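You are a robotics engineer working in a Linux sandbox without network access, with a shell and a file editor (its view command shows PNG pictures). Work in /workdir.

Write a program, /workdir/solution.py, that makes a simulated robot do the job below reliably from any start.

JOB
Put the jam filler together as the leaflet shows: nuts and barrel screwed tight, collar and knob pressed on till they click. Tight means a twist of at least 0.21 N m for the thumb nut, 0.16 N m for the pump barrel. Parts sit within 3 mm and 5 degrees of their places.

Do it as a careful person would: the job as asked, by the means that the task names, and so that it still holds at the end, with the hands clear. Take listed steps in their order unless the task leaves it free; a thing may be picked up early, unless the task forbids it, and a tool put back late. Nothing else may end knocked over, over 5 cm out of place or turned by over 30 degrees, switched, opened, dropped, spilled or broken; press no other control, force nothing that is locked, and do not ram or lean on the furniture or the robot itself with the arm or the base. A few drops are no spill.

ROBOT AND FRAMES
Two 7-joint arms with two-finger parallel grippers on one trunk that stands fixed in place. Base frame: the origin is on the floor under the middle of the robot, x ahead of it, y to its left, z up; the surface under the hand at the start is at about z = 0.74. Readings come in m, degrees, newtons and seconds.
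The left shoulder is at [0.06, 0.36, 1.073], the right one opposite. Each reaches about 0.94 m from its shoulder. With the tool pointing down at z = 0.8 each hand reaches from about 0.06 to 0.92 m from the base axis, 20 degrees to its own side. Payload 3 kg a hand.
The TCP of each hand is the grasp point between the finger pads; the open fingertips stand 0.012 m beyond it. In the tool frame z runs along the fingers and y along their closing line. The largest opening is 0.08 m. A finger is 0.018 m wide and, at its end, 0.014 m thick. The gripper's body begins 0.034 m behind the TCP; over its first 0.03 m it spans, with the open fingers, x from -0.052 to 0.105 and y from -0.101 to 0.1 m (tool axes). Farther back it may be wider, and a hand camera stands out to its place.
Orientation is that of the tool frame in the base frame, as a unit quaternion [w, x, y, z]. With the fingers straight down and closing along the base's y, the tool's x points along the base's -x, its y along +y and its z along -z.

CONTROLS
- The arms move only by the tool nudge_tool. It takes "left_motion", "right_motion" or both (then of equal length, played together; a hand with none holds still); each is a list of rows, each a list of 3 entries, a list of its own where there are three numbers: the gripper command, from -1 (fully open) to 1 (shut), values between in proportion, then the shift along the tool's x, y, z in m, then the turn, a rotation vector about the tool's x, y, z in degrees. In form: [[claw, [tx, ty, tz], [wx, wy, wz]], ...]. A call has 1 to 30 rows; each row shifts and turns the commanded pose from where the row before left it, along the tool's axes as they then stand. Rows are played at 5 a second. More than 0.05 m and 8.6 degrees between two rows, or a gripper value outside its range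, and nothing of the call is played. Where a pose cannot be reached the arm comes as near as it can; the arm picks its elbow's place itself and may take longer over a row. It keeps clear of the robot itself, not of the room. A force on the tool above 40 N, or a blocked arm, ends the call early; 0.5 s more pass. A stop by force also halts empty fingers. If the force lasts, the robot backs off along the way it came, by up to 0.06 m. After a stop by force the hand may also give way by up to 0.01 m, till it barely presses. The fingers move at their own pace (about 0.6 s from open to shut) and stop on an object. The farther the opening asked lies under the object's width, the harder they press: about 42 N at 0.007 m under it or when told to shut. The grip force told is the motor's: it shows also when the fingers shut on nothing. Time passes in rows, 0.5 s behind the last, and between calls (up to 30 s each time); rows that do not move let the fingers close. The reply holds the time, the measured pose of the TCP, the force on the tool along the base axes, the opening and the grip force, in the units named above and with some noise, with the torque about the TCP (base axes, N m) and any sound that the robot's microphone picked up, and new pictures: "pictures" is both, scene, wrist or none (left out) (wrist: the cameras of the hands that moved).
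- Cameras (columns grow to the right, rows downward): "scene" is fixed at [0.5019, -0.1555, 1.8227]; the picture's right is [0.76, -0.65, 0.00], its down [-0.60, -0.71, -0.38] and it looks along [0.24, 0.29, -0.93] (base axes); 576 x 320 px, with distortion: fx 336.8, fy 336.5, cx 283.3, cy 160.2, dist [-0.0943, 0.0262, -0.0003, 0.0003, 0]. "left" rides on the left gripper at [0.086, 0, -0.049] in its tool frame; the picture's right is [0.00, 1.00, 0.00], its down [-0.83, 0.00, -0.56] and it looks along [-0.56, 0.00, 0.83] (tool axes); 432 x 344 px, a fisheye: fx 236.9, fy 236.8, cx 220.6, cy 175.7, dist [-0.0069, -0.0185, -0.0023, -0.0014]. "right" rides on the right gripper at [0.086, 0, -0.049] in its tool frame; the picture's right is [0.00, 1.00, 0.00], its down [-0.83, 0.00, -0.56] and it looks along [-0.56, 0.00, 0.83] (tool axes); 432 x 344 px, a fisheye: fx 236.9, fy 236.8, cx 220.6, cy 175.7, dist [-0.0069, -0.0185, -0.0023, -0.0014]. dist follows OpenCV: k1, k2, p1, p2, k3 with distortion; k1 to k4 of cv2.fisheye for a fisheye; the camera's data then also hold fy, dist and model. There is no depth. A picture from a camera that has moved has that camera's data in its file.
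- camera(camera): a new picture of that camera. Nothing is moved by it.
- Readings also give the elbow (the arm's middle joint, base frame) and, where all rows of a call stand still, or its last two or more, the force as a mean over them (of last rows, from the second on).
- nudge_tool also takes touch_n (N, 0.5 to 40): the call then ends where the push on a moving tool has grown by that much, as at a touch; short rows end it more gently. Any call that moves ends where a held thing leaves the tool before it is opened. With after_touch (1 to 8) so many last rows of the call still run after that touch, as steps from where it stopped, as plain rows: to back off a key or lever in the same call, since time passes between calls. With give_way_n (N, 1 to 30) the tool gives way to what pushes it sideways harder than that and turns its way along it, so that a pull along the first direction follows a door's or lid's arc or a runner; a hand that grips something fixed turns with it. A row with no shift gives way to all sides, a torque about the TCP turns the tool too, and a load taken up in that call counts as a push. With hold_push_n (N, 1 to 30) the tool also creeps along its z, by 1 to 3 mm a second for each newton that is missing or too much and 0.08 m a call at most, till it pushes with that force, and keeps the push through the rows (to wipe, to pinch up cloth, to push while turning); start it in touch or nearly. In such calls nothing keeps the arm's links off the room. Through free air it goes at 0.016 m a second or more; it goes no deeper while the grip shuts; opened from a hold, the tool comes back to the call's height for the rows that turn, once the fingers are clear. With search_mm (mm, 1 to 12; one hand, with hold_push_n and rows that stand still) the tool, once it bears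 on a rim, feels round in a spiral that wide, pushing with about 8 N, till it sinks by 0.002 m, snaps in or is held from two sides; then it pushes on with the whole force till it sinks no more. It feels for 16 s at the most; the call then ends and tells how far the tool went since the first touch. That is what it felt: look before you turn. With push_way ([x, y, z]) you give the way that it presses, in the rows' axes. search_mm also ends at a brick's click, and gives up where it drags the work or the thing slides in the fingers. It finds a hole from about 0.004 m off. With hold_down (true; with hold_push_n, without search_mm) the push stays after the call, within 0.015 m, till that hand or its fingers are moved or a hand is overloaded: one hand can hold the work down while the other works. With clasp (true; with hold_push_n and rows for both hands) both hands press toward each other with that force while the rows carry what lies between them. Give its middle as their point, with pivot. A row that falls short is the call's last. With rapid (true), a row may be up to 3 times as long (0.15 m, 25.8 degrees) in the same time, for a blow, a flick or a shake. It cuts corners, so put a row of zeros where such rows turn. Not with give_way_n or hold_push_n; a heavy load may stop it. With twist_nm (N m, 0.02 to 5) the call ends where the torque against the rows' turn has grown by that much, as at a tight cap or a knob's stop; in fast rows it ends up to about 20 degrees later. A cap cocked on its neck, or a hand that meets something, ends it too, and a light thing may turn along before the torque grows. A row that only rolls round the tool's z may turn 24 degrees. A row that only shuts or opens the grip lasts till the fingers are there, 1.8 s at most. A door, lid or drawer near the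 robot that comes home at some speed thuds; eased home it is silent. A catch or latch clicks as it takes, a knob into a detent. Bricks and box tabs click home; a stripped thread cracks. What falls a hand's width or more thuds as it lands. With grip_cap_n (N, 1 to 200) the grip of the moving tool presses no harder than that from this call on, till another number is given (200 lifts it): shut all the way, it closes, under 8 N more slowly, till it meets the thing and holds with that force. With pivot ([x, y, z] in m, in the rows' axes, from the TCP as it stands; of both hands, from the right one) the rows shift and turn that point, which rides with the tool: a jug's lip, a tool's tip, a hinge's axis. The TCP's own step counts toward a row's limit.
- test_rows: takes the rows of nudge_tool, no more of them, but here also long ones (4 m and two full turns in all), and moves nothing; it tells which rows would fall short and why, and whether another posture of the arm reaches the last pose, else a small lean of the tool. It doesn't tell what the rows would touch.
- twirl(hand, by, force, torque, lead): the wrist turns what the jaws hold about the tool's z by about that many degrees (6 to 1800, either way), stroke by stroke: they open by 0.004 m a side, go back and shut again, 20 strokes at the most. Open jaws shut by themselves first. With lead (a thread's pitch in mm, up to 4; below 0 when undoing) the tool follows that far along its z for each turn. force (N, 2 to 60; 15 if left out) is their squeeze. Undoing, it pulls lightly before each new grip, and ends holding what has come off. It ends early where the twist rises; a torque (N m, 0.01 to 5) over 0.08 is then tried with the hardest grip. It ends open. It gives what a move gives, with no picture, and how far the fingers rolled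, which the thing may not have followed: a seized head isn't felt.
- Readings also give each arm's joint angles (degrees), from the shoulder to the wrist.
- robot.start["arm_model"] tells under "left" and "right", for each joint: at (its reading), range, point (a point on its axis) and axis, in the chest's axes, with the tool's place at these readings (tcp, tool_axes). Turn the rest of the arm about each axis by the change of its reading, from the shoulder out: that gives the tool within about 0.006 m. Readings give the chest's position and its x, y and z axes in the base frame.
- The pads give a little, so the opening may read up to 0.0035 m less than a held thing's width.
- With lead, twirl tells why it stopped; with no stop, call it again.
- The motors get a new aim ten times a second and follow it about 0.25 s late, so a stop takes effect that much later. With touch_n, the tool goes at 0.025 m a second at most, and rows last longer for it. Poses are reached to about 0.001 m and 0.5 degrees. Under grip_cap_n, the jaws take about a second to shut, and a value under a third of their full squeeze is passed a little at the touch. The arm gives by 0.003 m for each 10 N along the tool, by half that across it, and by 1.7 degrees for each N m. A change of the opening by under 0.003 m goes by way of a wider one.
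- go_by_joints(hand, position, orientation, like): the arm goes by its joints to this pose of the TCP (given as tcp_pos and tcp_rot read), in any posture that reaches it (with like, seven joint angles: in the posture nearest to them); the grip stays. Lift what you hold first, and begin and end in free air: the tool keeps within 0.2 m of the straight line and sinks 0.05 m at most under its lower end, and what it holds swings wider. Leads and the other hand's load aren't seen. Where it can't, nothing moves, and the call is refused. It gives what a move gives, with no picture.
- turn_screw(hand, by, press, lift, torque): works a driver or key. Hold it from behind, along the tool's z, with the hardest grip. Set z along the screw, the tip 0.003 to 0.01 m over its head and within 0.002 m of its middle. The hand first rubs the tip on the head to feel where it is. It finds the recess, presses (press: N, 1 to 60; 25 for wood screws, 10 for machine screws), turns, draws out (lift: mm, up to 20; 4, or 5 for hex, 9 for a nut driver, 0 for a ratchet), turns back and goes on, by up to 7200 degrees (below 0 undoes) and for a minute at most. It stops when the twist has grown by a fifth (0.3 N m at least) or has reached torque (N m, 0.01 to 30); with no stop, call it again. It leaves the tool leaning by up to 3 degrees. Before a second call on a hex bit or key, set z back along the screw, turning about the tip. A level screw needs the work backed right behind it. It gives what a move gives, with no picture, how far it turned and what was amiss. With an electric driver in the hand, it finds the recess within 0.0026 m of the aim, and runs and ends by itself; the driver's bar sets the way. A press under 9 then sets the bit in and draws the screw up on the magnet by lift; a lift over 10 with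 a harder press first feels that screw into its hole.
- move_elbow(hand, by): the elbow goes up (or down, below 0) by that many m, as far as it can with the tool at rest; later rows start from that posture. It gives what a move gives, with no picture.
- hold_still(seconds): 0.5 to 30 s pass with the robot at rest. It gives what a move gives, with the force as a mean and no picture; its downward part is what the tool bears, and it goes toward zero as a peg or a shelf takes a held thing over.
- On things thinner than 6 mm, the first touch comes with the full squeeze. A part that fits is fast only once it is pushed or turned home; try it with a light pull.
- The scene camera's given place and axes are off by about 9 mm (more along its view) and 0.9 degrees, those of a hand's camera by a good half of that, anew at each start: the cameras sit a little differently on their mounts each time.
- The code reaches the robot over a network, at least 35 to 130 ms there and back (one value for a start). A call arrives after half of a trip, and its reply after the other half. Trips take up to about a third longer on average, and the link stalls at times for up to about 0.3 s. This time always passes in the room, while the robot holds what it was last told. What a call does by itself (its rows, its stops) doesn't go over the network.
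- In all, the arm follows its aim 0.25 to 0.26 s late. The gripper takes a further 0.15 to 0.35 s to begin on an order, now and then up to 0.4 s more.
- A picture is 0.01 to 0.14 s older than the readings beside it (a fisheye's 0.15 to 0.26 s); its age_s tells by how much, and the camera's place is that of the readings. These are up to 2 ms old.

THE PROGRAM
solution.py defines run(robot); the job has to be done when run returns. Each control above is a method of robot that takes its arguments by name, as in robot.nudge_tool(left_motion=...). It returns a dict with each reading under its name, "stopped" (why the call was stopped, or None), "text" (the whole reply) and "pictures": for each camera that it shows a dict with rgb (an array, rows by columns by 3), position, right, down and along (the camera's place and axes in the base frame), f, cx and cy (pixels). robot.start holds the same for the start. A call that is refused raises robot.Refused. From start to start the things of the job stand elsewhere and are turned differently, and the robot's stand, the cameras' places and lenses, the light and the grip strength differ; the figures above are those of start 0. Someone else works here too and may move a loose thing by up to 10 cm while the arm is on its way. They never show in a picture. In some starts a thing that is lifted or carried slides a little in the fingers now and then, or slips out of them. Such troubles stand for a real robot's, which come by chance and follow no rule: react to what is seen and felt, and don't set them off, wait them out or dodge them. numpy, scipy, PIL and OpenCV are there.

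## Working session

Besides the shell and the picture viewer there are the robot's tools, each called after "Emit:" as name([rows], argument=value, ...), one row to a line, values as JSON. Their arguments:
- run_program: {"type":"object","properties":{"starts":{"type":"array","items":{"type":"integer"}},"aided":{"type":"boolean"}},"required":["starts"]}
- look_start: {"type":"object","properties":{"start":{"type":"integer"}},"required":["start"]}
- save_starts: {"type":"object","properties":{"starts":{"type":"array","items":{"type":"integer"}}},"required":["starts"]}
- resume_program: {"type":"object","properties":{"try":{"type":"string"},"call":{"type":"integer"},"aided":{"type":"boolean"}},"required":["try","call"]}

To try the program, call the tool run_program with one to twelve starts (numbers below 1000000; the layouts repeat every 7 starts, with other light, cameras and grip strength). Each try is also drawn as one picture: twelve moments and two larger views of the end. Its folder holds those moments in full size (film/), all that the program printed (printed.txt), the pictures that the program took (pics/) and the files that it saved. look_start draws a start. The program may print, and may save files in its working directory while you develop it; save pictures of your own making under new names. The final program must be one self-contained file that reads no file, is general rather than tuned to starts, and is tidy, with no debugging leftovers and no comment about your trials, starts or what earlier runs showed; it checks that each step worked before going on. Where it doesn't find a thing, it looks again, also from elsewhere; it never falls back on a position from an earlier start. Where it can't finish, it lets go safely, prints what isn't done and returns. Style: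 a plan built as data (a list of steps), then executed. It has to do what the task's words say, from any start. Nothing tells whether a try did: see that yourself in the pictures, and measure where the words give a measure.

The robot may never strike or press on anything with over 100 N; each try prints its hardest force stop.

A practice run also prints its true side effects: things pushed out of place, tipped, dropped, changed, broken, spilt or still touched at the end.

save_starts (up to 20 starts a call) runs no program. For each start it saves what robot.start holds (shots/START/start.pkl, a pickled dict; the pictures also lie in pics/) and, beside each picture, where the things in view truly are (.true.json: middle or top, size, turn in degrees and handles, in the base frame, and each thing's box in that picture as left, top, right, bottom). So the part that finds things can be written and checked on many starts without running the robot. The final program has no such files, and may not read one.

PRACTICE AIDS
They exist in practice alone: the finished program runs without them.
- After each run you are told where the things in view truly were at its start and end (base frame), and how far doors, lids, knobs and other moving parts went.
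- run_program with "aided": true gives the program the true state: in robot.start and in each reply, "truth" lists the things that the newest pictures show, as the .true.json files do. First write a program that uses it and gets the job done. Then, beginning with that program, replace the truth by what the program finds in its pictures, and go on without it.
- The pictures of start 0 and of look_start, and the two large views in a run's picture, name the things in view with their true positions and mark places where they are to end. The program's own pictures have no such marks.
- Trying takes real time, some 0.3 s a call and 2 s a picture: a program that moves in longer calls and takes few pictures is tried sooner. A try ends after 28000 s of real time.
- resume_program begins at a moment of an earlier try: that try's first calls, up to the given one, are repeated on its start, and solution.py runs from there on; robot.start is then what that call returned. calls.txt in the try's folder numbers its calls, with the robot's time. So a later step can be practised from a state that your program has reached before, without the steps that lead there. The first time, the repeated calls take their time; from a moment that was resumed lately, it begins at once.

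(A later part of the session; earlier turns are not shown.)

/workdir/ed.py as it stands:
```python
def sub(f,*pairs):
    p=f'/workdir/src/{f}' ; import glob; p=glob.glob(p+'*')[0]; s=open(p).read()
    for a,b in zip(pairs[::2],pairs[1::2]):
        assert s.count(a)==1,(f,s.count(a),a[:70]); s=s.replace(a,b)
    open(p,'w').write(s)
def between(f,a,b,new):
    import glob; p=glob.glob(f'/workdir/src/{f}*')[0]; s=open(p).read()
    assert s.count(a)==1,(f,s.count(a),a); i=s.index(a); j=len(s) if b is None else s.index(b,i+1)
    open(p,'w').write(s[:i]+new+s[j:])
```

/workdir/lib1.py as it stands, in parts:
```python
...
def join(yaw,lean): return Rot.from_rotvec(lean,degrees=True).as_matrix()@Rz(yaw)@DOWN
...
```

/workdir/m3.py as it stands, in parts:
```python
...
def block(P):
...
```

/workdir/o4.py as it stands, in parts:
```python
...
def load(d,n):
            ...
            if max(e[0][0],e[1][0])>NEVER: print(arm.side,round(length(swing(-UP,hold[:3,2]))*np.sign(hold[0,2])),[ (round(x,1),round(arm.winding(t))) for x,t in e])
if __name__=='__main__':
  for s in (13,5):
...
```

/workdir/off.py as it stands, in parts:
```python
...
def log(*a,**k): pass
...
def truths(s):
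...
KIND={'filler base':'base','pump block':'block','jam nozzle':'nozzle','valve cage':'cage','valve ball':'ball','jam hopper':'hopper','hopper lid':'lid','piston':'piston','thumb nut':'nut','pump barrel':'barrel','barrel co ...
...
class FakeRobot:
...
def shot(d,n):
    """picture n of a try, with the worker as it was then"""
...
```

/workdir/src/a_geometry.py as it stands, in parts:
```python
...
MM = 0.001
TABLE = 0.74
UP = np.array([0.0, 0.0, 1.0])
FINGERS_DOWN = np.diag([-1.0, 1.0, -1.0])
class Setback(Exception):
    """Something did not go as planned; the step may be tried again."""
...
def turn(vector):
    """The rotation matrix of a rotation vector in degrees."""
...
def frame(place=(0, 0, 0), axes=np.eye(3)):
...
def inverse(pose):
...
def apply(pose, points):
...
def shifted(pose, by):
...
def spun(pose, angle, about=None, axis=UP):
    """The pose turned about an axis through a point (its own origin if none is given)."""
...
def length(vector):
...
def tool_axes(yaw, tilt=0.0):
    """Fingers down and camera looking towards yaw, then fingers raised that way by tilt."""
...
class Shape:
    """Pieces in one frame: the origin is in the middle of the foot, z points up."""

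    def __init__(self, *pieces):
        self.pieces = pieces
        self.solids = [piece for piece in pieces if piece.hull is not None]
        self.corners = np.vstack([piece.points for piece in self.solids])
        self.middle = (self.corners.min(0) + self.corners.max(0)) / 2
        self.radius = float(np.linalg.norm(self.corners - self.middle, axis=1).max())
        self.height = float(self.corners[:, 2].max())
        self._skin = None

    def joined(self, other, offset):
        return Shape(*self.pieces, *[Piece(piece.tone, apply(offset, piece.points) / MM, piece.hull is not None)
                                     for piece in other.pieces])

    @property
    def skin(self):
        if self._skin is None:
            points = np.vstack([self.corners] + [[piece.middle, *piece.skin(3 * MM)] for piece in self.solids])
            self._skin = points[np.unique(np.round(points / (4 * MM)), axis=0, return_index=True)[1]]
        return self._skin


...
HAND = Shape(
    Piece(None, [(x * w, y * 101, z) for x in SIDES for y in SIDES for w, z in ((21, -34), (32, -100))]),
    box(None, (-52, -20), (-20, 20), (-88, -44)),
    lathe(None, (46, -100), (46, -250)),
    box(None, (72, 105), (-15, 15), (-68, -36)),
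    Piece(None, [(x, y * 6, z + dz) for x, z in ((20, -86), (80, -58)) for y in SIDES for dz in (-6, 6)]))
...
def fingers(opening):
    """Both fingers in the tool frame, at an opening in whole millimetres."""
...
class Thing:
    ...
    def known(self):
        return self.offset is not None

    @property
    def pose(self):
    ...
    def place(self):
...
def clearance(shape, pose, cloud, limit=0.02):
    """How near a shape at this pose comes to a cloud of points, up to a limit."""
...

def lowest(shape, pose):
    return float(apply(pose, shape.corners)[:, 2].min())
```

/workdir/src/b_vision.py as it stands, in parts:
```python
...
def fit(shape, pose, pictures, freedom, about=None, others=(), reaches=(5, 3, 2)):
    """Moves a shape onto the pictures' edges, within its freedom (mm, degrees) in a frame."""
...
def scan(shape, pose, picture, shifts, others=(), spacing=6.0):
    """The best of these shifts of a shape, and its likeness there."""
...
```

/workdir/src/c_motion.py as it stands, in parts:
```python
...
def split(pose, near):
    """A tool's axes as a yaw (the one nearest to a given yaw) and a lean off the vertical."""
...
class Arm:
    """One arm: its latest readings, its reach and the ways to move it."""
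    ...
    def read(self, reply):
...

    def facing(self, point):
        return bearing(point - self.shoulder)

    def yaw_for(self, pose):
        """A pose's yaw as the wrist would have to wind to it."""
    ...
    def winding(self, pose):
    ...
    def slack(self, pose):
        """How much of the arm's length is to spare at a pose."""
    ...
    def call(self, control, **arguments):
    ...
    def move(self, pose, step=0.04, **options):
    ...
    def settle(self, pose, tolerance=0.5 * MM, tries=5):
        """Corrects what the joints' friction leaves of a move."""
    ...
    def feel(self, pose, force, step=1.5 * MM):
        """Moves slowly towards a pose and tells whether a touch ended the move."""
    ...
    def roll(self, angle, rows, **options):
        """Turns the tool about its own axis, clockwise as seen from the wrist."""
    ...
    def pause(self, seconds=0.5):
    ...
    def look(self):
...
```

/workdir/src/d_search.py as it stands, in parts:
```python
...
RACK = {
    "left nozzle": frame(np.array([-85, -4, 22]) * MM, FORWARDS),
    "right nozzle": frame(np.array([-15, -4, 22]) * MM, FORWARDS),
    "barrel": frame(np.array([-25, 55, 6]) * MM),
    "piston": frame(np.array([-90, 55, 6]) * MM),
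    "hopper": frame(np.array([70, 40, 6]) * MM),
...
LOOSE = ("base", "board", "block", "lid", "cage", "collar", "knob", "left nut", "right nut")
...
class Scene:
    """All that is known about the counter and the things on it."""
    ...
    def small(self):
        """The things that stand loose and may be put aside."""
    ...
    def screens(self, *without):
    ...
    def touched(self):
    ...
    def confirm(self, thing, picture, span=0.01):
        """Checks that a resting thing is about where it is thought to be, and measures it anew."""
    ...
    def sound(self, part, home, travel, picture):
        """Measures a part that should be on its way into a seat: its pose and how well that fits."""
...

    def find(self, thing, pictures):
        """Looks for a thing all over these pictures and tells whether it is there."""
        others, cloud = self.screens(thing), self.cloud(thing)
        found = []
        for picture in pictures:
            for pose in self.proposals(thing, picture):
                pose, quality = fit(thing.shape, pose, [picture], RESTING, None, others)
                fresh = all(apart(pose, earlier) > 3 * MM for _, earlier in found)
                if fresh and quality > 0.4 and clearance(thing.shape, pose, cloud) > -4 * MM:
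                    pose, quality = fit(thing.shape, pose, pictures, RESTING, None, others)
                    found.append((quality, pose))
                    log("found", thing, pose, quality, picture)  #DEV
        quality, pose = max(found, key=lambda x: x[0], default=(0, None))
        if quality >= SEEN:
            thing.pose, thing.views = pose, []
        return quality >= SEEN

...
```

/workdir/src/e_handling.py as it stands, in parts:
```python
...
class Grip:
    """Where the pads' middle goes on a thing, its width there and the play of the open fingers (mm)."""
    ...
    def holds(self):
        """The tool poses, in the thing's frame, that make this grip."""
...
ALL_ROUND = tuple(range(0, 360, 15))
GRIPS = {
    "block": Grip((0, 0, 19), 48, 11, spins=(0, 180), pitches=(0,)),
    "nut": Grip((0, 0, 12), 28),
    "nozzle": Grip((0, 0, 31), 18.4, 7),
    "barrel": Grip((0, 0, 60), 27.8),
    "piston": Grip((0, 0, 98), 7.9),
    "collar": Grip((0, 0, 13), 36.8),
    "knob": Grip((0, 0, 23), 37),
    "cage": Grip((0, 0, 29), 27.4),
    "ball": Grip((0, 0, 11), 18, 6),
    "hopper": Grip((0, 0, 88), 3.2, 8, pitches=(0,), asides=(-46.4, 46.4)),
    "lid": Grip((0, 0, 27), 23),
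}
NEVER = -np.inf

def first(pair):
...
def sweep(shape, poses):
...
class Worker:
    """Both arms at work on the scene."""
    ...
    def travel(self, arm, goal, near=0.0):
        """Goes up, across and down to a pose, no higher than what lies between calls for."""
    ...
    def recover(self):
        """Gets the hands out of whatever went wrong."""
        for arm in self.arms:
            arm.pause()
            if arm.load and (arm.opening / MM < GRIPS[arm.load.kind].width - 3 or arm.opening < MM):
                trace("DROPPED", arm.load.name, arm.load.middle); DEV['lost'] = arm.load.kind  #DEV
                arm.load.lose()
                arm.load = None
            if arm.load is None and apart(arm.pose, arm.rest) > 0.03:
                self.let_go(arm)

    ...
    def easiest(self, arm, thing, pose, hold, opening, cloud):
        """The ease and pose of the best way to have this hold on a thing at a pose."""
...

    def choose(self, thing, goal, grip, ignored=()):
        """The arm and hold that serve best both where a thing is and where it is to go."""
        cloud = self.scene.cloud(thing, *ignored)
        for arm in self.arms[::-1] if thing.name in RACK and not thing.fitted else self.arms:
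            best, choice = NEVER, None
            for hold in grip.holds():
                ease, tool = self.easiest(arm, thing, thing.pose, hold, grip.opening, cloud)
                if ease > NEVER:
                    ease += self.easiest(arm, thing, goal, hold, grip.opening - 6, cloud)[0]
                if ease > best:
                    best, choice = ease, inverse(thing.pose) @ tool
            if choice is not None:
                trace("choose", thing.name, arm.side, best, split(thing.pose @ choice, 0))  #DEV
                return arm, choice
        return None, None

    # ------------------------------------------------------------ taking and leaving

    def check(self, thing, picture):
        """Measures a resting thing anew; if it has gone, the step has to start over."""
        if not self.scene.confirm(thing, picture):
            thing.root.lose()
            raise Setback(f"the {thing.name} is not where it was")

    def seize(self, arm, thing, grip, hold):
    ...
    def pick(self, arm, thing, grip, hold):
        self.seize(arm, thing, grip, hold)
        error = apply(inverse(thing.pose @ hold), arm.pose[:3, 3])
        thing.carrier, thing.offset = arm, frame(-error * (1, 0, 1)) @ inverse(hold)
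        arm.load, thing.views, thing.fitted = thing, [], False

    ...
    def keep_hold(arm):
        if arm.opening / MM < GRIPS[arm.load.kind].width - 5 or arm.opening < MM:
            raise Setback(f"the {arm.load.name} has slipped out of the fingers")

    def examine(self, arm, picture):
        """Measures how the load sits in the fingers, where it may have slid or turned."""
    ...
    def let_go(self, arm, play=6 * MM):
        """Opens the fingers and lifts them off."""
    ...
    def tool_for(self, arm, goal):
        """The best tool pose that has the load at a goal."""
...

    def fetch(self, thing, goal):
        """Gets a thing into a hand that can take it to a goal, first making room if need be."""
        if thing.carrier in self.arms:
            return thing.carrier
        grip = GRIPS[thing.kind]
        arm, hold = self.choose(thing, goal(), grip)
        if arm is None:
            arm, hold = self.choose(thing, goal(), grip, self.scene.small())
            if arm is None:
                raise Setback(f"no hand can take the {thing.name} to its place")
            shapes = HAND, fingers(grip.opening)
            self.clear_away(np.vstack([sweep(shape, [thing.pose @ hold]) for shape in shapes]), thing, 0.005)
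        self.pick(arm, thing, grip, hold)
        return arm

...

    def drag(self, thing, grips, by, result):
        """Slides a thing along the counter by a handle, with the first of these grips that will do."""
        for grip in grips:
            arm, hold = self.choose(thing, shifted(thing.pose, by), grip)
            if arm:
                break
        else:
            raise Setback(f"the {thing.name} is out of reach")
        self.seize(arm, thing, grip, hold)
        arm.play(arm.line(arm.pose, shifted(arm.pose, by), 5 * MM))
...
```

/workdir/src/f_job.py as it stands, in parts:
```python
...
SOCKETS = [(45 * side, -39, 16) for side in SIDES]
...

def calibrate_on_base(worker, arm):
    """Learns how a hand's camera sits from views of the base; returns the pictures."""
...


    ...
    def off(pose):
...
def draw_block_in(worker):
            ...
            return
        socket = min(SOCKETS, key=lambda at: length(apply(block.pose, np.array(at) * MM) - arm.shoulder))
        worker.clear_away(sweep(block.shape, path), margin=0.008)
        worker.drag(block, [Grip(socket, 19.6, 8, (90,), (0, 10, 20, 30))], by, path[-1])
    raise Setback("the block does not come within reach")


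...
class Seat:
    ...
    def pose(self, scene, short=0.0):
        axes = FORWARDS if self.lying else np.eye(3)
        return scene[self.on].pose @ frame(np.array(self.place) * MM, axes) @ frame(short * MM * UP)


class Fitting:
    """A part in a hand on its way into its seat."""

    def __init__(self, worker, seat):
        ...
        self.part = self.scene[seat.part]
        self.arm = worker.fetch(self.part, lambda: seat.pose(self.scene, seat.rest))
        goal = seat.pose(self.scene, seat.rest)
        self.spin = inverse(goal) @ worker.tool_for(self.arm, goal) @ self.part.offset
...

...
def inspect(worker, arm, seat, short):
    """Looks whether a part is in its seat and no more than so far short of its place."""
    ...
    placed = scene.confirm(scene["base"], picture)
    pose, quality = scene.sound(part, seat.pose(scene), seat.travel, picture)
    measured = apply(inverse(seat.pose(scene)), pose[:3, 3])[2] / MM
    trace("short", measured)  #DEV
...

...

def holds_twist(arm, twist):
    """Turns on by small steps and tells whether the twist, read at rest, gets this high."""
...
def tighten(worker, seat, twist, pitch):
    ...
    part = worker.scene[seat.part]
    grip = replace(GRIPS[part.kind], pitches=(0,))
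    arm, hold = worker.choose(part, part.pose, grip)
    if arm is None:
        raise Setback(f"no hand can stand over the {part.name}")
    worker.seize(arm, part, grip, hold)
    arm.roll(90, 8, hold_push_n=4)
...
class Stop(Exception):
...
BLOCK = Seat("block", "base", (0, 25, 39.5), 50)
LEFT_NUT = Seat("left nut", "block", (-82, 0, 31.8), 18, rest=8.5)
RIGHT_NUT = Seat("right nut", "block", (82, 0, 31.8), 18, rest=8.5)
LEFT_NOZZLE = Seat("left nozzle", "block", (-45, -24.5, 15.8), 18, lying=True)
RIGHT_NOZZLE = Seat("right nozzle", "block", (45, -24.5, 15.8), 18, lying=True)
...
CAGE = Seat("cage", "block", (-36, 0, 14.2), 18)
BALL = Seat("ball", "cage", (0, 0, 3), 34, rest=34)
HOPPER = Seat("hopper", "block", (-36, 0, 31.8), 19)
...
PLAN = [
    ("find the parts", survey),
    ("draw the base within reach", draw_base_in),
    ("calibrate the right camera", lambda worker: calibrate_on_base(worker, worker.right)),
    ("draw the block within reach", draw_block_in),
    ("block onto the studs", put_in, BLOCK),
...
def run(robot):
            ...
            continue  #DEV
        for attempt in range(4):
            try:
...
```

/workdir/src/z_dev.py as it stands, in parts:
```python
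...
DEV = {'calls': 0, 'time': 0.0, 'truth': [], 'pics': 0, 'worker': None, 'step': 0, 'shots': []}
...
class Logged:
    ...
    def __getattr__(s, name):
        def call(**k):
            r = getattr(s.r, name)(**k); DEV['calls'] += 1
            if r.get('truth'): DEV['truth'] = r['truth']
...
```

```bash
cd /workdir && python3 - <<'E'
from ed import *
sub('a_','''        return self.offset is not None

''','''        return self.offset is not None and (not self.fitted or self.carrier.known)

''','''def lowest(shape, pose):
    return float(apply(pose, shape.corners)[:, 2].min())
''','''def lowest(shape, pose):
    return float(apply(pose, shape.corners)[:, 2].min())


def rested(shape, spot, yaw=0.0, tilt=0.0):
    """The pose of a shape that rests with its middle over a spot, its axis tilted towards yaw."""
    pose = frame(axes=turn(UP * yaw) @ turn([0, tilt, 0]))
    return shifted(pose, spot - np.r_[apply(pose, shape.middle)[:2], lowest(shape, pose) if tilt else 0])
''')
sub('c_','''    def facing(self, point):''','''    @property
    def holding(self):
        return self.load is not None and self.opening > MM

    def facing(self, point):''')
sub('d_','''    def find(self, thing, pictures):
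        """Looks for a thing all over these pictures and tells whether it is there."""
        others, cloud = self.screens(thing), self.cloud(thing)
''','''    def vacant(self, thing, pose):
        """Whether a thing could be at a pose without lying inside another."""
        skin = apply(pose, thing.shape.skin)
        depths = [clearance(other.shape, other.pose, skin) for other in self.known(thing)]
        return min(depths + [clearance(thing.shape, pose, self.cloud(thing))]) > -4 * MM

    def find(self, thing, pictures):
        """Looks for a thing all over these pictures and tells whether it is there."""
        others = self.screens(thing)
''','clearance(thing.shape, pose, cloud) > -4 * MM:','self.vacant(thing, pose):')
between('e_','GRIPS = {','NEVER =','''GRIPS = {
    "block": [Grip((0, 0, 19), 48, 11, spins=(0, 180), pitches=(0,))],
    "nut": [Grip((0, 0, 11), 28)],
    "nozzle": [Grip((0, 0, 31), 18.4, 7)],
    "barrel": [Grip((0, 0, 60), 27.8)],
    "piston": [Grip((0, 0, 98), 7.9)],
    "collar": [Grip((0, 0, 13), 36.8)],
    "knob": [Grip((0, 0, 23), 37)],
    "cage": [Grip((0, 0, 29), 27.4)],
    "ball": [Grip((0, 0, 11), 18, 6)],
    "hopper": [Grip((0, 0, 88), 3.2, 8, pitches=(0, 10, 20), asides=(-46.4, 46.4))],
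    "lid": [Grip((0, 0, 27), 23)],
}
''')
sub('e_','''            if arm.load and (arm.opening / MM < GRIPS[arm.load.kind].width - 3 or arm.opening < MM):''','''            if arm.load and not arm.holding:''',
'''        if arm.opening / MM < GRIPS[arm.load.kind].width - 5 or arm.opening < MM:''','''        if not arm.holding:''')
between('e_','    def choose(self','    # ------------------------------------------------------------ taking','''    def ways(self, thing, pose, grips, ignored=(), narrower=0):
        """The ease and tool pose of every arm, grip and hold that works on a thing at a pose."""
        cloud = self.scene.cloud(thing, *ignored)
        found = {(arm, grip, index): self.easiest(arm, thing, pose, hold, grip.opening - narrower, cloud)
                 for arm in self.arms for grip in grips for index, hold in enumerate(grip.holds())}
        return {key: way for key, way in found.items() if way[0] > NEVER}

    def choose(self, thing, goal, grips, ignored=()):
        """The arm, grip and hold that serve best both where a thing is and where it is to go."""
        here, there = self.ways(thing, thing.pose, grips, ignored), self.ways(thing, goal, grips, ignored, 6)
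        merits = {key: here[key][0] + there[key][0] - 12 * grips.index(key[1]) for key in here if key in there}
        if not merits:
            return None
        key = max(merits, key=merits.get)
        trace("choose", thing.name, key[0].side, grips.index(key[1]), merits[key], round(key[0].winding(here[key][1])), round(length(split(here[key][1], 0)[1])), round(length(split(there[key][1], 0)[1])))  #DEV
        return key[0], key[1], inverse(thing.pose) @ here[key][1]

    def make_way(self, thing, goal, grips):
        """Chooses a hold, first putting small things aside if there is none without that."""
        choice = self.choose(thing, goal, grips)
        if choice is None:
            choice = self.choose(thing, goal, grips, self.scene.small())
            if choice is not None:
                _, grip, hold = choice
                tools = [shifted(pose @ hold, rise * UP) for pose in (thing.pose, goal) for rise in (0, 0.03)]
                hand = np.vstack([sweep(shape, tools) for shape in (HAND, fingers(grip.opening))])
                self.clear_away(hand, thing, 0.005)
        return choice

    def stopover(self, thing, goal):
        """A place on the counter from which another hold can take a thing on to its goal."""
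        grips = GRIPS[thing.kind]
        start = self.ways(thing, thing.pose, grips, self.scene.small()).keys()
        end = self.ways(thing, goal, grips, (), 6).keys()
        best, choice = NEVER, None
        middle = np.array([self.scene.front + 0.1, 0, TABLE])
        for spot in self.free_spots(thing, middle, [])[:12]:
            pose = rested(thing.shape, spot)
            there = self.ways(thing, pose, grips)
            merit = sum(max((there[key][0] for key in side & there.keys()), default=NEVER) for side in (start, end))
            if merit > best:
                best, choice = merit, pose
        if choice is None:
            raise Setback(f"no hand can take the {thing.name} to its place")
        trace("stopover", thing.name, choice[:3, 3], best)  #DEV
        return choice

''')
between('e_','    def fetch(self','    def drag(self','''    def fetch(self, thing, goal, stopovers=1):
        """Gets a thing into a hand that can take it to a goal."""
        if thing.carrier in self.arms:
            return thing.carrier
        choice = self.make_way(thing, goal, GRIPS[thing.kind])
        if choice is None:
            if not stopovers:
                raise Setback(f"no hand can take the {thing.name} to its place")
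            self.put_down(thing, self.stopover(thing, goal))
            return self.fetch(thing, goal, stopovers - 1)
        arm, grip, hold = choice
        self.pick(arm, thing, grip, hold)
        return arm

    def put_down(self, thing, goal):
        """Takes a thing to another place on the counter."""
        arm = self.fetch(thing, goal, 0)
        tool = self.tool_for(arm, goal)
        self.travel(arm, shifted(tool, 0.012 * UP))
        self.examine(arm, arm.look())
        tool = shifted(tool, UP * (TABLE - lowest(thing.shape, tool @ thing.offset)))
        arm.feel(shifted(tool, -1.5 * MM * UP), 2)
        self.let_go(arm)
        thing.pose = frame(np.r_[thing.place[:2], goal[2, 3]], goal[:3, :3])

    # ------------------------------------------------------------ making room

    def free_spots(self, thing, near, swept):
        """Bare places on the counter, well apart and off the swept clouds; roomy and near ones first."""
        taken = np.vstack([self.scene.cloud(thing), self.reserved, *swept])[:, :2]
        radius = float(np.abs(thing.shape.corners[:, :2]).max())
        spread = self.scene.cloud()[:, 1]
        spots = np.array([(x, y, TABLE) for x in np.arange(self.scene.front + radius + 0.025, 0.9, 0.01)
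                          for y in np.arange(spread.min() - 0.03, spread.max() + 0.03, 0.01)])
        room = cKDTree(taken).query(spots[:, :2])[0] - radius
        order = np.argsort(np.linalg.norm(spots - near, axis=1) - 6 * np.minimum(room, 0.05))
        chosen = []
        for spot in spots[order][room[order] > 0.012]:
            if all(length(spot - other) > 0.04 for other in chosen):
                chosen.append(spot)
        return chosen

    def clear_away(self, swept, spared=None, margin=0.012):
        """Puts aside the small things that lie in a swept cloud."""
        for thing in self.scene.small():
            if thing is not spared and clearance(thing.shape, thing.pose, swept) < margin:
                arm = self.right if thing.name in RACK else self.left
                spots = [spot for spot in self.free_spots(thing, thing.place, [swept])
                         if arm.slack(frame(spot + 0.02 * UP, FINGERS_DOWN)) > 0.015]
                if not spots:
                    raise Setback(f"there is no room to put the {thing.name} aside")
                trace("aside", thing.name, thing.place, spots[0])  #DEV
                self.put_down(thing, frame(spots[0]))

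''')
between('e_','''        for grip in grips:
            arm, hold = self.choose(thing, shifted''','        self.seize(arm, thing, grip, hold)\n        arm.play','''        choice = self.make_way(thing, shifted(thing.pose, by), grips)
        if choice is None:
            raise Setback(f"the {thing.name} is out of reach")
        arm, grip, hold = choice
''')
sub('e_','by a handle, with the first of these grips that will do.','by a handle.')
sub('f_','''        self.arm = worker.fetch(self.part, lambda: seat.pose(self.scene, seat.rest))
        goal =''','''        self.arm = worker.fetch(self.part, seat.pose(self.scene, seat.rest))
        goal =''','''    grip = replace(GRIPS[part.kind], pitches=(0,))
    arm, hold = worker.choose(part, part.pose, grip)
    if arm is None:
        raise Setback(f"no hand can stand over the {part.name}")
''','''    choice = worker.make_way(part, part.pose, [replace(GRIPS[part.kind][0], pitches=(0,))])
    if choice is None:
        raise Setback(f"no hand can stand over the {part.name}")
    arm, grip, hold = choice
''','(0, 0, 3), 34, rest=34)','(0, 0, 3), 37, rest=37)',
'''        socket = min(SOCKETS, key=lambda at: length(apply(block.pose, np.array(at) * MM) - arm.shoulder))
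''','''        sockets = sorted(SOCKETS, key=lambda at: length(apply(block.pose, np.array(at) * MM) - arm.shoulder))
''','[Grip(socket, 19.6, 8, (90,), (0, 10, 20, 30))]','[Grip(socket, 19.6, 8, (90,), (0, 10, 20, 30)) for socket in sockets]')
E
cat > sim.py <<'E'
"""planning without physics or vision: python3 sim.py first last [v]"""
import off
from off import *
G=off.__dict__
LOG=[]
def trace(*a): LOG.append(' '.join(str(round(x,1) if isinstance(x,float) else x) for x in a))
G['trace']=trace; G['tell']=lambda *a:None; G['DEV']={}
def play(self,poses,**o):
    for p in poses:
        if self.slack(p)<-0.001: trace('REACH',self.side,self.slack(p)*1e3); break
    self.pose=poses[-1]; self.stopped=None; self.yaw=self.yaw_for(self.pose)
    if 'touch_n' in o: self.heard.append('snap')
Arm.play=play; Arm.call=lambda self,c,**k:setattr(self,'stopped','t' if c=='twirl' else None); Arm.look=lambda s:None
def grip(self,o): self.opening=o or self.next_width
Arm.grip=grip
_seize=Worker.seize
def seize(self,arm,thing,g,hold):
    arm.next_width=g.width*MM; arm.opening=g.opening*MM; _seize(self,arm,thing,g,hold)
Worker.seize=seize; Worker.examine=lambda *a:None
Scene.confirm=lambda *a:True; Scene.find=lambda *a:True
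G['holds_twist']=lambda *a:True
def insp(w,arm,seat,short): w.scene[seat.part].pose=seat.pose(w.scene,short)
G['inspect']=insp
def layout(i):
    L={}; nuts=[]
    for t in truths(i):
        k=KIND.get(t['name'])
        if k in('base','board','block','lid','cage','collar','knob'): L[k]=(*t['centre'][:2],t['yaw'])
        if k=='nut' and all(length(np.subtract(t['centre'][:2],n[:2]))>0.01 for n in nuts): nuts.append((*t['centre'][:2],0))
    nuts.sort(); L['right nut'],L['left nut']=nuts[:2]
    return L
LAY=[layout(i) for i in range(7)]
def world(seed):
    rng=np.random.default_rng(seed); W=Worker(FakeRobot(seed%7)); sc=W.scene; sc.front=0.545
    for n in LOOSE:
        t=sc[n]; A=np.array([l[n] for l in LAY]); lo,hi=A.min(0),A.max(0); pad=(hi-lo)*0.15
        for _ in range(500):
            x,y,yaw=LAY[seed][n] if seed<7 else rng.uniform(lo-pad,hi+pad)
            pose=rested(t.shape,np.array([x,y,TABLE]),yaw)
            if seed<7 or (clearance(t.shape,pose,sc.cloud())>0.012 and sc.vacant(t,pose) and apply(pose,t.shape.corners)[:,0].min()>0.56): break
        t.pose=pose
    for n,h in RACK.items(): sc[n].pose=sc['board'].pose@h
    return W
def play_plan(W,lo=1,hi=99):
    for n,(title,action,*d) in enumerate(PLAN):
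        if n<lo or n>hi or 'calibrate' in title: continue
        try: action(W,*d)
        except Setback as e: trace('SETBACK',title,e); return False
    return True
if __name__=='__main__':
  for seed in range(int(sys.argv[1]),int(sys.argv[2])+1):
    LOG.clear(); t0=time.time(); W=world(seed); ok=play_plan(W)
    print(seed,ok,round(time.time()-t0),'; '.join(l.replace('choose ','') for l in LOG if len(sys.argv)>3 and not l.startswith(('felt','tow')) or l.startswith(('SETB','REACH','stop','aside'))),flush=True)
E
(python3 sim.py 0 3 v > tmp/s0 2>&1 & python3 sim.py 4 6 v > tmp/s1 2>&1; wait); cat tmp/s0 tmp/s1
```

```text
Traceback (most recent call last):
  File "/workdir/sim.py", line 52, in <module>
    LOG.clear(); t0=time.time(); W=world(seed); ok=play_plan(W)
                                   ~~~~~^^^^^^
  File "/workdir/sim.py", line 36, in world
    t=sc[n]; A=np.array([l[n] for l in LAY]); lo,hi=A.min(0),A.max(0); pad=(hi-lo)*0.15
                         ~^^^
KeyError: 'board'
Traceback (most recent call last):
  File "/workdir/sim.py", line 52, in <module>
    LOG.clear(); t0=time.time(); W=world(seed); ok=play_plan(W)
                                   ~~~~~^^^^^^
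  File "/workdir/sim.py", line 36, in world
    t=sc[n]; A=np.array([l[n] for l in LAY]); lo,hi=A.min(0),A.max(0); pad=(hi-lo)*0.15
                         ~^^^
KeyError: 'board'
```

```bash
cd /workdir && python3 -c "
from off import *
for i in range(7): print(i,[(KIND.get(t['name'],t['name']),*[round(x*1000) for x in t['centre'][:2]],round(t['yaw'])) for t in truths(i) if KIND.get(t['name']) not in ('nozzle','ball','piston','barrel')])
"; ls shots; ls runs/*/p1.pkl | head -30
```

```text
0 [('base', 794, 173, -75), ('block', 916, 460, -106), ('cage', 774, 525, -105), ('hopper', 849, -230, -89), ('lid', 679, 439, -79), ('nut', 647, 260, -58), ('nut', 741, 343, -86), ('collar', 611, 90, -74), ('knob', 658, -91, -86), ('board', 808, -161, -89)]
1 [('base', 757, 166, -62), ('block', 870, 479, -108), ('cage', 775, 490, -79), ('hopper', 842, -194, -87), ('lid', 672, 452, -77), ('nut', 700, 338, -94), ('nut', 877, 343, -88), ('collar', 586, 6, -89), ('knob', 640, -87, -95)]
2 [('base', 812, 155, -109), ('block', 844, 427, -86), ('cage', 765, 549, -114), ('hopper', 862, -196, -91), ('lid', 662, 450, -80), ('nut', 658, 296, -105), ('nut', 761, 354, -88), ('collar', 604, 34, -82), ('knob', 671, -103, -75), ('board', 824, -126, -91)]
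3 [('base', 787, 187, -109), ('block', 915, 453, -98), ('cage', 799, 534, -86), ('hopper', 843, -164, -91), ('lid', 665, 460, -116), ('nut', 823, 393, -109), ('nut', 827, 455, -76), ('collar', 588, -3, -99), ('knob', 619, -108, -101), ('board', 804, -94, -91)]
4 [('base', 770, 162, -68), ('block', 844, 432, -96), ('cage', 766, 481, -81), ('hopper', 875, -232, -87), ('lid', 672, 455, -98), ('nut', 752, 335, -84), ('nut', 642, 338, -87), ('collar', 658, -38, -110), ('knob', 648, -114, -119), ('board', 832, -164, -87)]
5 [('base', 832, 165, -93), ('block', 916, 458, -89), ('cage', 647, 508, -123), ('hopper', 847, -216, -112), ('lid', 663, 402, -98), ('nut', 691, 272, -70), ('nut', 804, 485, -97), ('collar', 648, 27, -77), ('knob', 625, -101, -114), ('board', 836, -136, -112)]
6 [('base', 761, 171, -66), ('block', 861, 430, -91), ('cage', 772, 516, -57), ('hopper', 850, -237, -117), ('lid', 664, 432, -59), ('nut', 783, 364, -122), ('nut', 781, 441, -85), ('collar', 609, 0, -83), ('knob', 622, -141, -71), ('board', 845, -157, -117)]
0
1
10
11
12
13
2
3
4
5
6
7
8
9
runs/008_start5/p1.pkl
runs/009_start5/p1.pkl
runs/010_start1/p1.pkl
runs/010_start5/p1.pkl
runs/011_start1/p1.pkl
runs/012_start5/p1.pkl
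runs/013_start1/p1.pkl
runs/013_start5/p1.pkl
runs/014_start1/p1.pkl
runs/014_start5/p1.pkl
runs/015_start5/p1.pkl
runs/016_start1/p1.pkl
runs/016_start2/p1.pkl
runs/016_start3/p1.pkl
runs/016_start4/p1.pkl
runs/017_start1/p1.pkl
runs/017_start2/p1.pkl
runs/017_start4/p1.pkl
runs/018_start3/p1.pkl
runs/018_start4/p1.pkl
runs/018_start6/p1.pkl
runs/019_start10/p1.pkl
runs/019_start11/p1.pkl
runs/019_start12/p1.pkl
runs/019_start13/p1.pkl
runs/019_start5/p1.pkl
runs/019_start7/p1.pkl
runs/019_start8/p1.pkl
runs/019_start9/p1.pkl
```

```bash
cd /workdir && python3 - <<'E'
s=open('sim.py').read()
s=s.replace("    nuts.sort();","    L.setdefault('board',(0.798,-0.126,-87))\n    nuts.sort();")
open('sim.py','w').write(s)
E
(python3 sim.py 0 3 v > tmp/s0 2>&1 & python3 sim.py 4 6 v > tmp/s1 2>&1; wait); cat tmp/s0 tmp/s1
```

```text
0 True 98 aside right nut [0.647 0.26  0.74 ] [0.604  0.3424 0.74  ]; right nut left 0 45.9 -5 0 0; base left 0 47.6 -81 0 0; aside collar [0.611 0.09  0.74 ] [ 0.5884 -0.0476  0.74  ]; collar right 0 49.9 -7 0 0; base left 0 48.9 -39 0 0; base left 0 48.3 -56 0 0; block left 0 47.2 -21 10 10; aside lid [0.679 0.439 0.74 ] [0.6199 0.5424 0.74  ]; lid left 0 49.9 4 0 0; block left 0 42.0 -112 0 0; left nut left 0 47.7 16 0 0; left nut left 0 50.0 1 0 0; right nut left 0 47.8 -13 0 0; right nut left 0 49.9 -3 0 0; left nozzle right 0 43.9 21 0 0; right nozzle right 0 45.0 16 10 10; barrel right 0 45.7 -15 20 20; aside hopper [ 0.8492 -0.2303  0.746 ] [ 0.618  -0.2576  0.74  ]; hopper right 0 49.8 5 0 0; barrel left 0 49.8 -5 0 0; piston right 0 45.9 4 20 20; collar left 0 39.8 -7 0 0; knob left 0 49.9 -4 0 0; cage left 0 43.7 2 10 10; ball right 0 37.6 -51 30 30; hopper left 0 49.1 -55 0 0; lid left 0 49.9 -3 0 0
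1 True 72 base left 0 45.3 -69 10 10; base left 0 48.0 -69 0 0; block left 0 48.0 -24 0 0; block left 0 41.9 -116 0 0; aside cage [0.775 0.49  0.74 ] [0.7737 0.5942 0.74  ]; cage left 0 49.9 1 0 0; left nut left 0 44.5 1 10 10; left nut left 0 49.9 -3 0 0; right nut left 0 46.8 32 0 0; right nut left 0 49.8 -6 0 0; left nozzle right 0 44.2 21 0 0; right nozzle right 0 42.9 16 10 10; barrel right 0 45.7 -15 20 20; aside hopper [ 0.8416 -0.1938  0.746 ] [ 0.618  -0.2858  0.74  ]; hopper right 0 49.9 6 0 0; barrel left 0 49.8 6 0 0; piston right 0 45.8 5 20 20; collar left 0 39.5 -25 0 0; knob left 0 49.9 3 0 0; cage left 0 43.8 -3 10 10; ball right 0 36.6 -50 30 30; hopper right 0 47.5 -3 10 10; lid left 0 49.9 4 0 0
2 True 73 aside right nut [0.658 0.296 0.74 ] [0.614  0.3474 0.74  ]; right nut left 0 45.9 6 0 0; base left 1 31.3 -70 20 20; base left 0 48.7 -44 0 0; block left 0 49.9 2 0 0; block left 0 42.4 -91 0 0; left nut left 0 47.9 0 0 0; left nut left 0 49.9 3 0 0; right nut left 0 47.2 -14 0 0; right nut left 0 50.0 -1 0 0; left nozzle right 0 47.1 25 10 10; right nozzle right 0 42.1 20 10 10; barrel right 0 43.8 -12 30 30; aside hopper [ 0.8628 -0.1967  0.746 ] [ 0.628  -0.2126  0.74  ]; hopper right 0 49.3 40 0 0; barrel left 0 49.9 -3 0 0; piston right 0 43.8 8 30 30; collar left 0 38.5 -36 0 0; knob left 0 48.9 -68 0 0; cage left 0 43.6 6 10 10; ball right 0 37.1 59 30 30; hopper left 0 49.5 -27 0 0; lid left 0 49.9 1 0 0
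3 True 69 base left 0 47.5 -86 0 0; base left 0 48.6 -47 0 0; aside left nut [0.827 0.455 0.74 ] [0.724  0.5594 0.74  ]; left nut left 0 45.4 -37 0 0; aside right nut [0.823 0.393 0.74 ] [0.734  0.3694 0.74  ]; right nut left 0 46.0 -2 0 0; block left 0 46.4 -12 10 10; block left 0 42.1 -104 0 0; left nut left 0 48.0 -2 0 0; left nut left 0 50.0 1 0 0; right nut left 0 47.7 14 0 0; right nut left 0 49.9 -3 0 0; left nozzle right 0 37.2 27 10 10; right nozzle right 0 44.9 23 10 10; barrel right 0 45.8 -9 20 20; aside hopper [ 0.8428 -0.1647  0.746 ] [ 0.618  -0.2506  0.74  ]; hopper right 0 49.6 -27 0 0; barrel left 0 49.8 -6 0 0; piston right 0 43.9 -5 30 30; collar left 0 39.8 -4 0 0; knob left 0 49.9 -1 0 0; cage left 0 43.2 36 10 10; ball right 0 36.5 -73 30 30; hopper left 0 49.1 45 0 0; lid left 0 49.9 -5 0 0
4 True 76 base left 0 43.1 -75 20 20; base left 0 47.8 -73 0 0; block left 0 49.8 -8 0 0; block left 0 42.1 -101 0 0; left nut left 0 47.9 2 0 0; left nut left 0 49.8 -5 0 0; right nut left 0 47.0 -58 0 0; right nut left 0 49.8 7 0 0; left nozzle right 0 47.1 18 10 10; right nozzle right 0 44.9 13 10 10; barrel right 0 43.7 -18 20 20; aside hopper [ 0.8756 -0.2318  0.746 ] [ 0.638  -0.2338  0.74  ]; hopper right 0 49.2 -52 0 0; barrel left 0 49.9 4 0 0; piston right 0 43.9 1 30 30; collar left 0 39.7 14 0 0; knob left 0 49.5 -20 0 0; cage left 0 43.8 -1 10 10; ball right 0 35.8 66 30 30; hopper left 0 49.0 -57 0 0; lid left 0 50.0 -2 0 0
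5 True 91 aside right nut [0.691 0.272 0.74 ] [0.584  0.3225 0.74  ]; right nut left 0 45.8 -7 0 0; base left 1 32.1 -65 20 20; aside collar [0.648 0.027 0.74 ] [ 0.6884 -0.0375  0.74  ]; collar left 0 49.9 -2 0 0; base left 0 48.9 -39 0 0; base left 0 48.3 -56 0 0; aside left nut [0.804 0.485 0.74 ] [0.734  0.5225 0.74  ]; left nut left 0 45.4 5 0 0; block left 0 43.2 -3 10 10; block left 0 42.3 -95 0 0; left nut left 0 47.5 31 0 0; left nut left 0 50.0 1 0 0; right nut left 0 47.9 4 0 0; right nut left 0 49.9 -3 0 0; left nozzle right 0 40.7 44 20 20; right nozzle right 0 44.6 41 10 10; barrel right 0 43.9 7 30 30; aside hopper [ 0.8469 -0.2159  0.746 ] [ 0.688  -0.3175  0.74  ]; hopper right 0 49.8 14 0 0; barrel left 0 49.8 -5 0 0; piston right 0 39.2 -5 50 50; collar left 0 39.7 -13 0 0; knob left 0 49.9 0 0 0; cage left 0 43.7 -2 10 10; ball right 0 37.4 -54 30 30; hopper right 0 47.3 0 10 10; lid left 0 49.9 3 0 0
6 True 79 base left 0 45.3 -68 10 10; base left 0 47.9 -72 0 0; aside left nut [0.783 0.364 0.74 ] [0.744  0.3585 0.74  ]; left nut left 0 46.0 0 0 0; block left 0 49.9 -3 0 0; block left 0 42.2 -96 0 0; aside right nut [0.781 0.441 0.74 ] [0.694  0.5485 0.74  ]; right nut left 0 42.6 -6 0 0; left nut left 0 47.9 0 0 0; left nut left 0 49.9 -5 0 0; right nut left 0 47.9 -2 0 0; right nut left 0 49.8 -7 0 0; left nozzle right 0 31.9 -133 30 30; right nozzle right 0 44.4 44 10 10; barrel right 0 43.8 -5 30 30; aside hopper [ 0.8489 -0.2375  0.746 ] [ 0.718  -0.3415  0.74  ]; hopper right 0 49.8 -6 0 0; barrel left 0 49.9 4 0 0; piston right 0 36.8 -2 50 50; collar left 0 39.6 -20 0 0; knob left 0 49.9 1 0 0; cage left 0 43.7 6 10 10; ball right 0 36.0 -65 30 30; hopper right 0 47.5 6 10 10; lid left 0 49.9 -6 0 0
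```

```bash
cd /workdir && grep -H 'sound.*nozzle' runs/01[789]*/log.txt | sed 's/runs\///; s/\/log.txt//' | awk '{print $1,$2,$3,$4,$5,$6,$7,$8,$9}' | tr '\n' ';'; cat > o6.py <<'E'
from off import *
import re
for f in sorted(glob.glob('runs/01[89]*/log.txt')):
    for m in re.finditer(r'sound (\w+ nozzle) q \S+ pic (\d+)',open(f).read()):
        d=f[:-8]; p=shot(d,int(m[2])); sc=p.W.scene; part=sc[m[1]]; seat=LEFT_NOZZLE if 'left' in m[1] else RIGHT_NOZZLE
        sc.confirm(sc['base'],p); home=seat.pose(sc); o=sc.screens(part); out=[]
        t=min([t for t in p.truth if t['name']=='jam nozzle'],key=lambda t:length(t['centre']-apply(home,part.shape.middle)))
        for droop,fr in((0,(0.1,0.1,3,0.5,0.5,0)),(2.5,(0.1,0.1,3,0.5,0.5,0)),(0,(0.3,0.3,3,3,3,0))):
            h=spun(home,droop,None,sc['block'].pose[:3,0]); tr=[]
            for s in (0,12):
                sh=np.outer(np.arange(-6,6.1,0.5)*MM,h[:3,2]); ps=scan(part.shape,h@frame(s*MM*UP),p,sh,o,4)[0]; tr.append(fit(part.shape,ps,[p],fr,ps,o))
            ps,q=max(tr,key=lambda x:x[1]); out.append('%.1f q%.2f'%(apply(inverse(home),ps[:3,3])[2]*1e3,q))
        print(d[5:],m[1],out,'true',round(apply(inverse(home),t['centre'])[2]*1e3-46,1),t['tilt'])
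E
python3 o6.py
```

```text
018_start3: 330.3 sound left nozzle q 0.81 pic 35;018_start4: 261.2 sound left nozzle q 0.79 pic 32;018_start6: 308.2 sound left nozzle q 0.57 pic 38;019_start10:1899.6 sound left nozzle q 0.88 pic 52 [660.4;019_start10:1930.2 sound right nozzle q 0.85 pic 56 [697.;019_start13:1724.2 sound left nozzle q 0.65 pic 55 [657.1;019_start13:1757.9 sound right nozzle q 0.89 pic 59 [682.6;019_start5:1771.0 sound left nozzle q 0.83 pic 65 [661.3;019_start5:1829.5 sound left nozzle q 0.84 pic 69 [662.9;019_start5:1869.2 sound right nozzle q 0.86 pic 73 [702.6;018_start3 left nozzle ['0.3 q0.81', '-1.0 q0.79', '0.4 q0.85'] true -1.1 93
018_start4 left nozzle ['0.8 q0.79', '-0.4 q0.76', '1.1 q0.80'] true -0.9 92
018_start6 left nozzle ['0.6 q0.57', '1.3 q0.61', '2.5 q0.63'] true 0.7 92
019_start10 left nozzle ['1.1 q0.88', '-0.1 q0.87', '1.2 q0.88'] true -0.3 92
019_start10 right nozzle ['0.9 q0.85', '-0.5 q0.84', '1.1 q0.86'] true -0.7 92
019_start13 left nozzle ['1.1 q0.65', '2.0 q0.70', '1.6 q0.67'] true 1.0 92
019_start13 right nozzle ['1.2 q0.89', '-0.0 q0.86', '1.0 q0.87'] true 0.0 92
019_start5 left nozzle ['3.6 q0.83', '1.8 q0.83', '3.1 q0.87'] true 0.1 93
019_start5 left nozzle ['1.3 q0.84', '0.3 q0.86', '1.5 q0.84'] true -0.1 93
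019_start5 right nozzle ['1.2 q0.86', '-0.2 q0.85', '1.4 q0.87'] true -0.5 92
```

```bash
cd /workdir && python3 - <<'E'
from ed import *
sub('f_','''        return scene[self.on].pose @ frame(np.array(self.place) * MM, axes) @ frame(short * MM * UP)
''','''        return scene[self.on].pose @ frame(np.array(self.place) * MM, axes) @ frame(short * MM * UP)

    def settled(self, scene):
        """The part's pose once it is let go: one that lies in its socket sags a little."""
        return spun(self.pose(scene), 2.5 * self.lying, axis=scene[self.on].pose[:3, 0])
''','''    pose, quality = scene.sound(part, seat.pose(scene), seat.travel, picture)
    measured = apply(inverse(seat.pose(scene)), pose[:3, 3])[2] / MM''','''    pose, quality = scene.sound(part, seat.settled(scene), seat.travel, picture)
    measured = apply(inverse(seat.settled(scene)), pose[:3, 3])[2] / MM''',
'for attempt in range(4):','for attempt in range(3):')
sub('e_','''    def ways(self, thing, pose, grips, ignored=(), narrower=0):''','''    def ways(self, thing, pose, grips, ignored=(), among=None):''',
'''        found = {(arm, grip, index): self.easiest(arm, thing, pose, hold, grip.opening - narrower, cloud)
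                 for arm in self.arms for grip in grips for index, hold in enumerate(grip.holds())}''',
'''        found = {(arm, grip, index): self.easiest(arm, thing, pose, hold, grip.opening, cloud)
                 for arm in self.arms for grip in grips for index, hold in enumerate(grip.holds())
                 if among is None or (arm, grip, index) in among}''',
'''        here, there = self.ways(thing, thing.pose, grips, ignored), self.ways(thing, goal, grips, ignored, 6)
        merits = {key: here[key][0] + there[key][0] - 12 * grips.index(key[1]) for key in here if key in there}''',
'''        here = self.ways(thing, thing.pose, grips, ignored)
        there = self.ways(thing, goal, grips, ignored, here)
        merits = {key: here[key][0] + there[key][0] - 12 * grips.index(key[1]) for key in there}''',
'self.ways(thing, goal, grips, (), 6).keys()','self.ways(thing, goal, grips).keys()',
'self.scene.front + radius + 0.025, 0.9','self.scene.front + max(radius + 0.025, 0.05), 0.9')
sub('z_','''            r = getattr(s.r, name)(**k); DEV['calls'] += 1''','''            if DEV['time'] > 2300: raise Stop()
            r = getattr(s.r, name)(**k); DEV['calls'] += 1''')
E
cat > exp/tight.py <<'E'

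def tighten_exp(worker, seat, twist, pitch):
    part = worker.scene[seat.part]
    arm, grip, hold = worker.make_way(part, part.pose, [replace(GRIPS[part.kind][0], pitches=(0,))])
    worker.seize(arm, part, grip, hold)
    arm.roll(90, 8, hold_push_n=4)
    def yaw():
        arm.robot.camera(camera=arm.side)
        c = [t for t in DEV['truth'] if KIND.get(t['name']) == part.kind]
        t = min(c, key=lambda t: length(np.array(t['centre'][:2]) - arm.pose[:2, 3]))
        b = [t['yaw'] for t in DEV['truth'] if t['name'] == 'pump block']
        trace('YAW', t['yaw'], 'block', b, 'z', t['centre'][2])
    staged = seat is not RIGHT_NUT
    for _ in range(5):
        arm.call("twirl", hand=arm.side, by=1440, force=15, torque=0.08 if staged else 0.25, lead=pitch)
        if arm.stopped: break
    yaw()
    z = (seat.pose(worker.scene) @ hold)[2, 3]
    for T in ((0.12, 0.17, 0.22, 0.27, 0.32) if staged else (0.25, 0.32)):
        p = frame(np.r_[arm.pose[:2, 3], z], tool_axes(arm.facing(arm.pose[:3, 3]) + 10))
        arm.claw = 1 - 42 * MM / 0.04
        arm.move(p); arm.settle(p, 0.5 * MM, 2); arm.grip(0); arm.pause(1)
        if seat is LEFT_NUT or not staged:
            arm.roll(60, 30, twist_nm=T)
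        else:
            arm.call("twirl", hand=arm.side, by=90, force=15, torque=T, lead=pitch)
        yaw()
        arm.grip(0.042)
    worker.let_go(arm, 2 * MM)
    worker.scene.touched()
    inspect(worker, arm, seat, 0)
PLAN = [(t, tighten_exp if a is tighten else a, *d) for t, a, *d in PLAN]
E
(python3 sim.py 2 2 > tmp/s0 2>&1 & python3 sim.py 5 5 > tmp/s1 2>&1; wait); cat tmp/s0 tmp/s1; python3 build.py dev --exp exp/tight.py
```

```text
2 True 57 aside right nut [0.658 0.296 0.74 ] [0.615  0.3474 0.74  ]; aside hopper [ 0.8628 -0.1967  0.746 ] [ 0.628  -0.2126  0.74  ]
5 True 74 aside right nut [0.691 0.272 0.74 ] [0.595  0.3225 0.74  ]; aside collar [0.648 0.027 0.74 ] [ 0.685  -0.0375  0.74  ]; aside left nut [0.804 0.485 0.74 ] [0.725  0.5025 0.74  ]; aside hopper [ 0.8469 -0.2159  0.746 ] [ 0.688  -0.3175  0.74  ]
```

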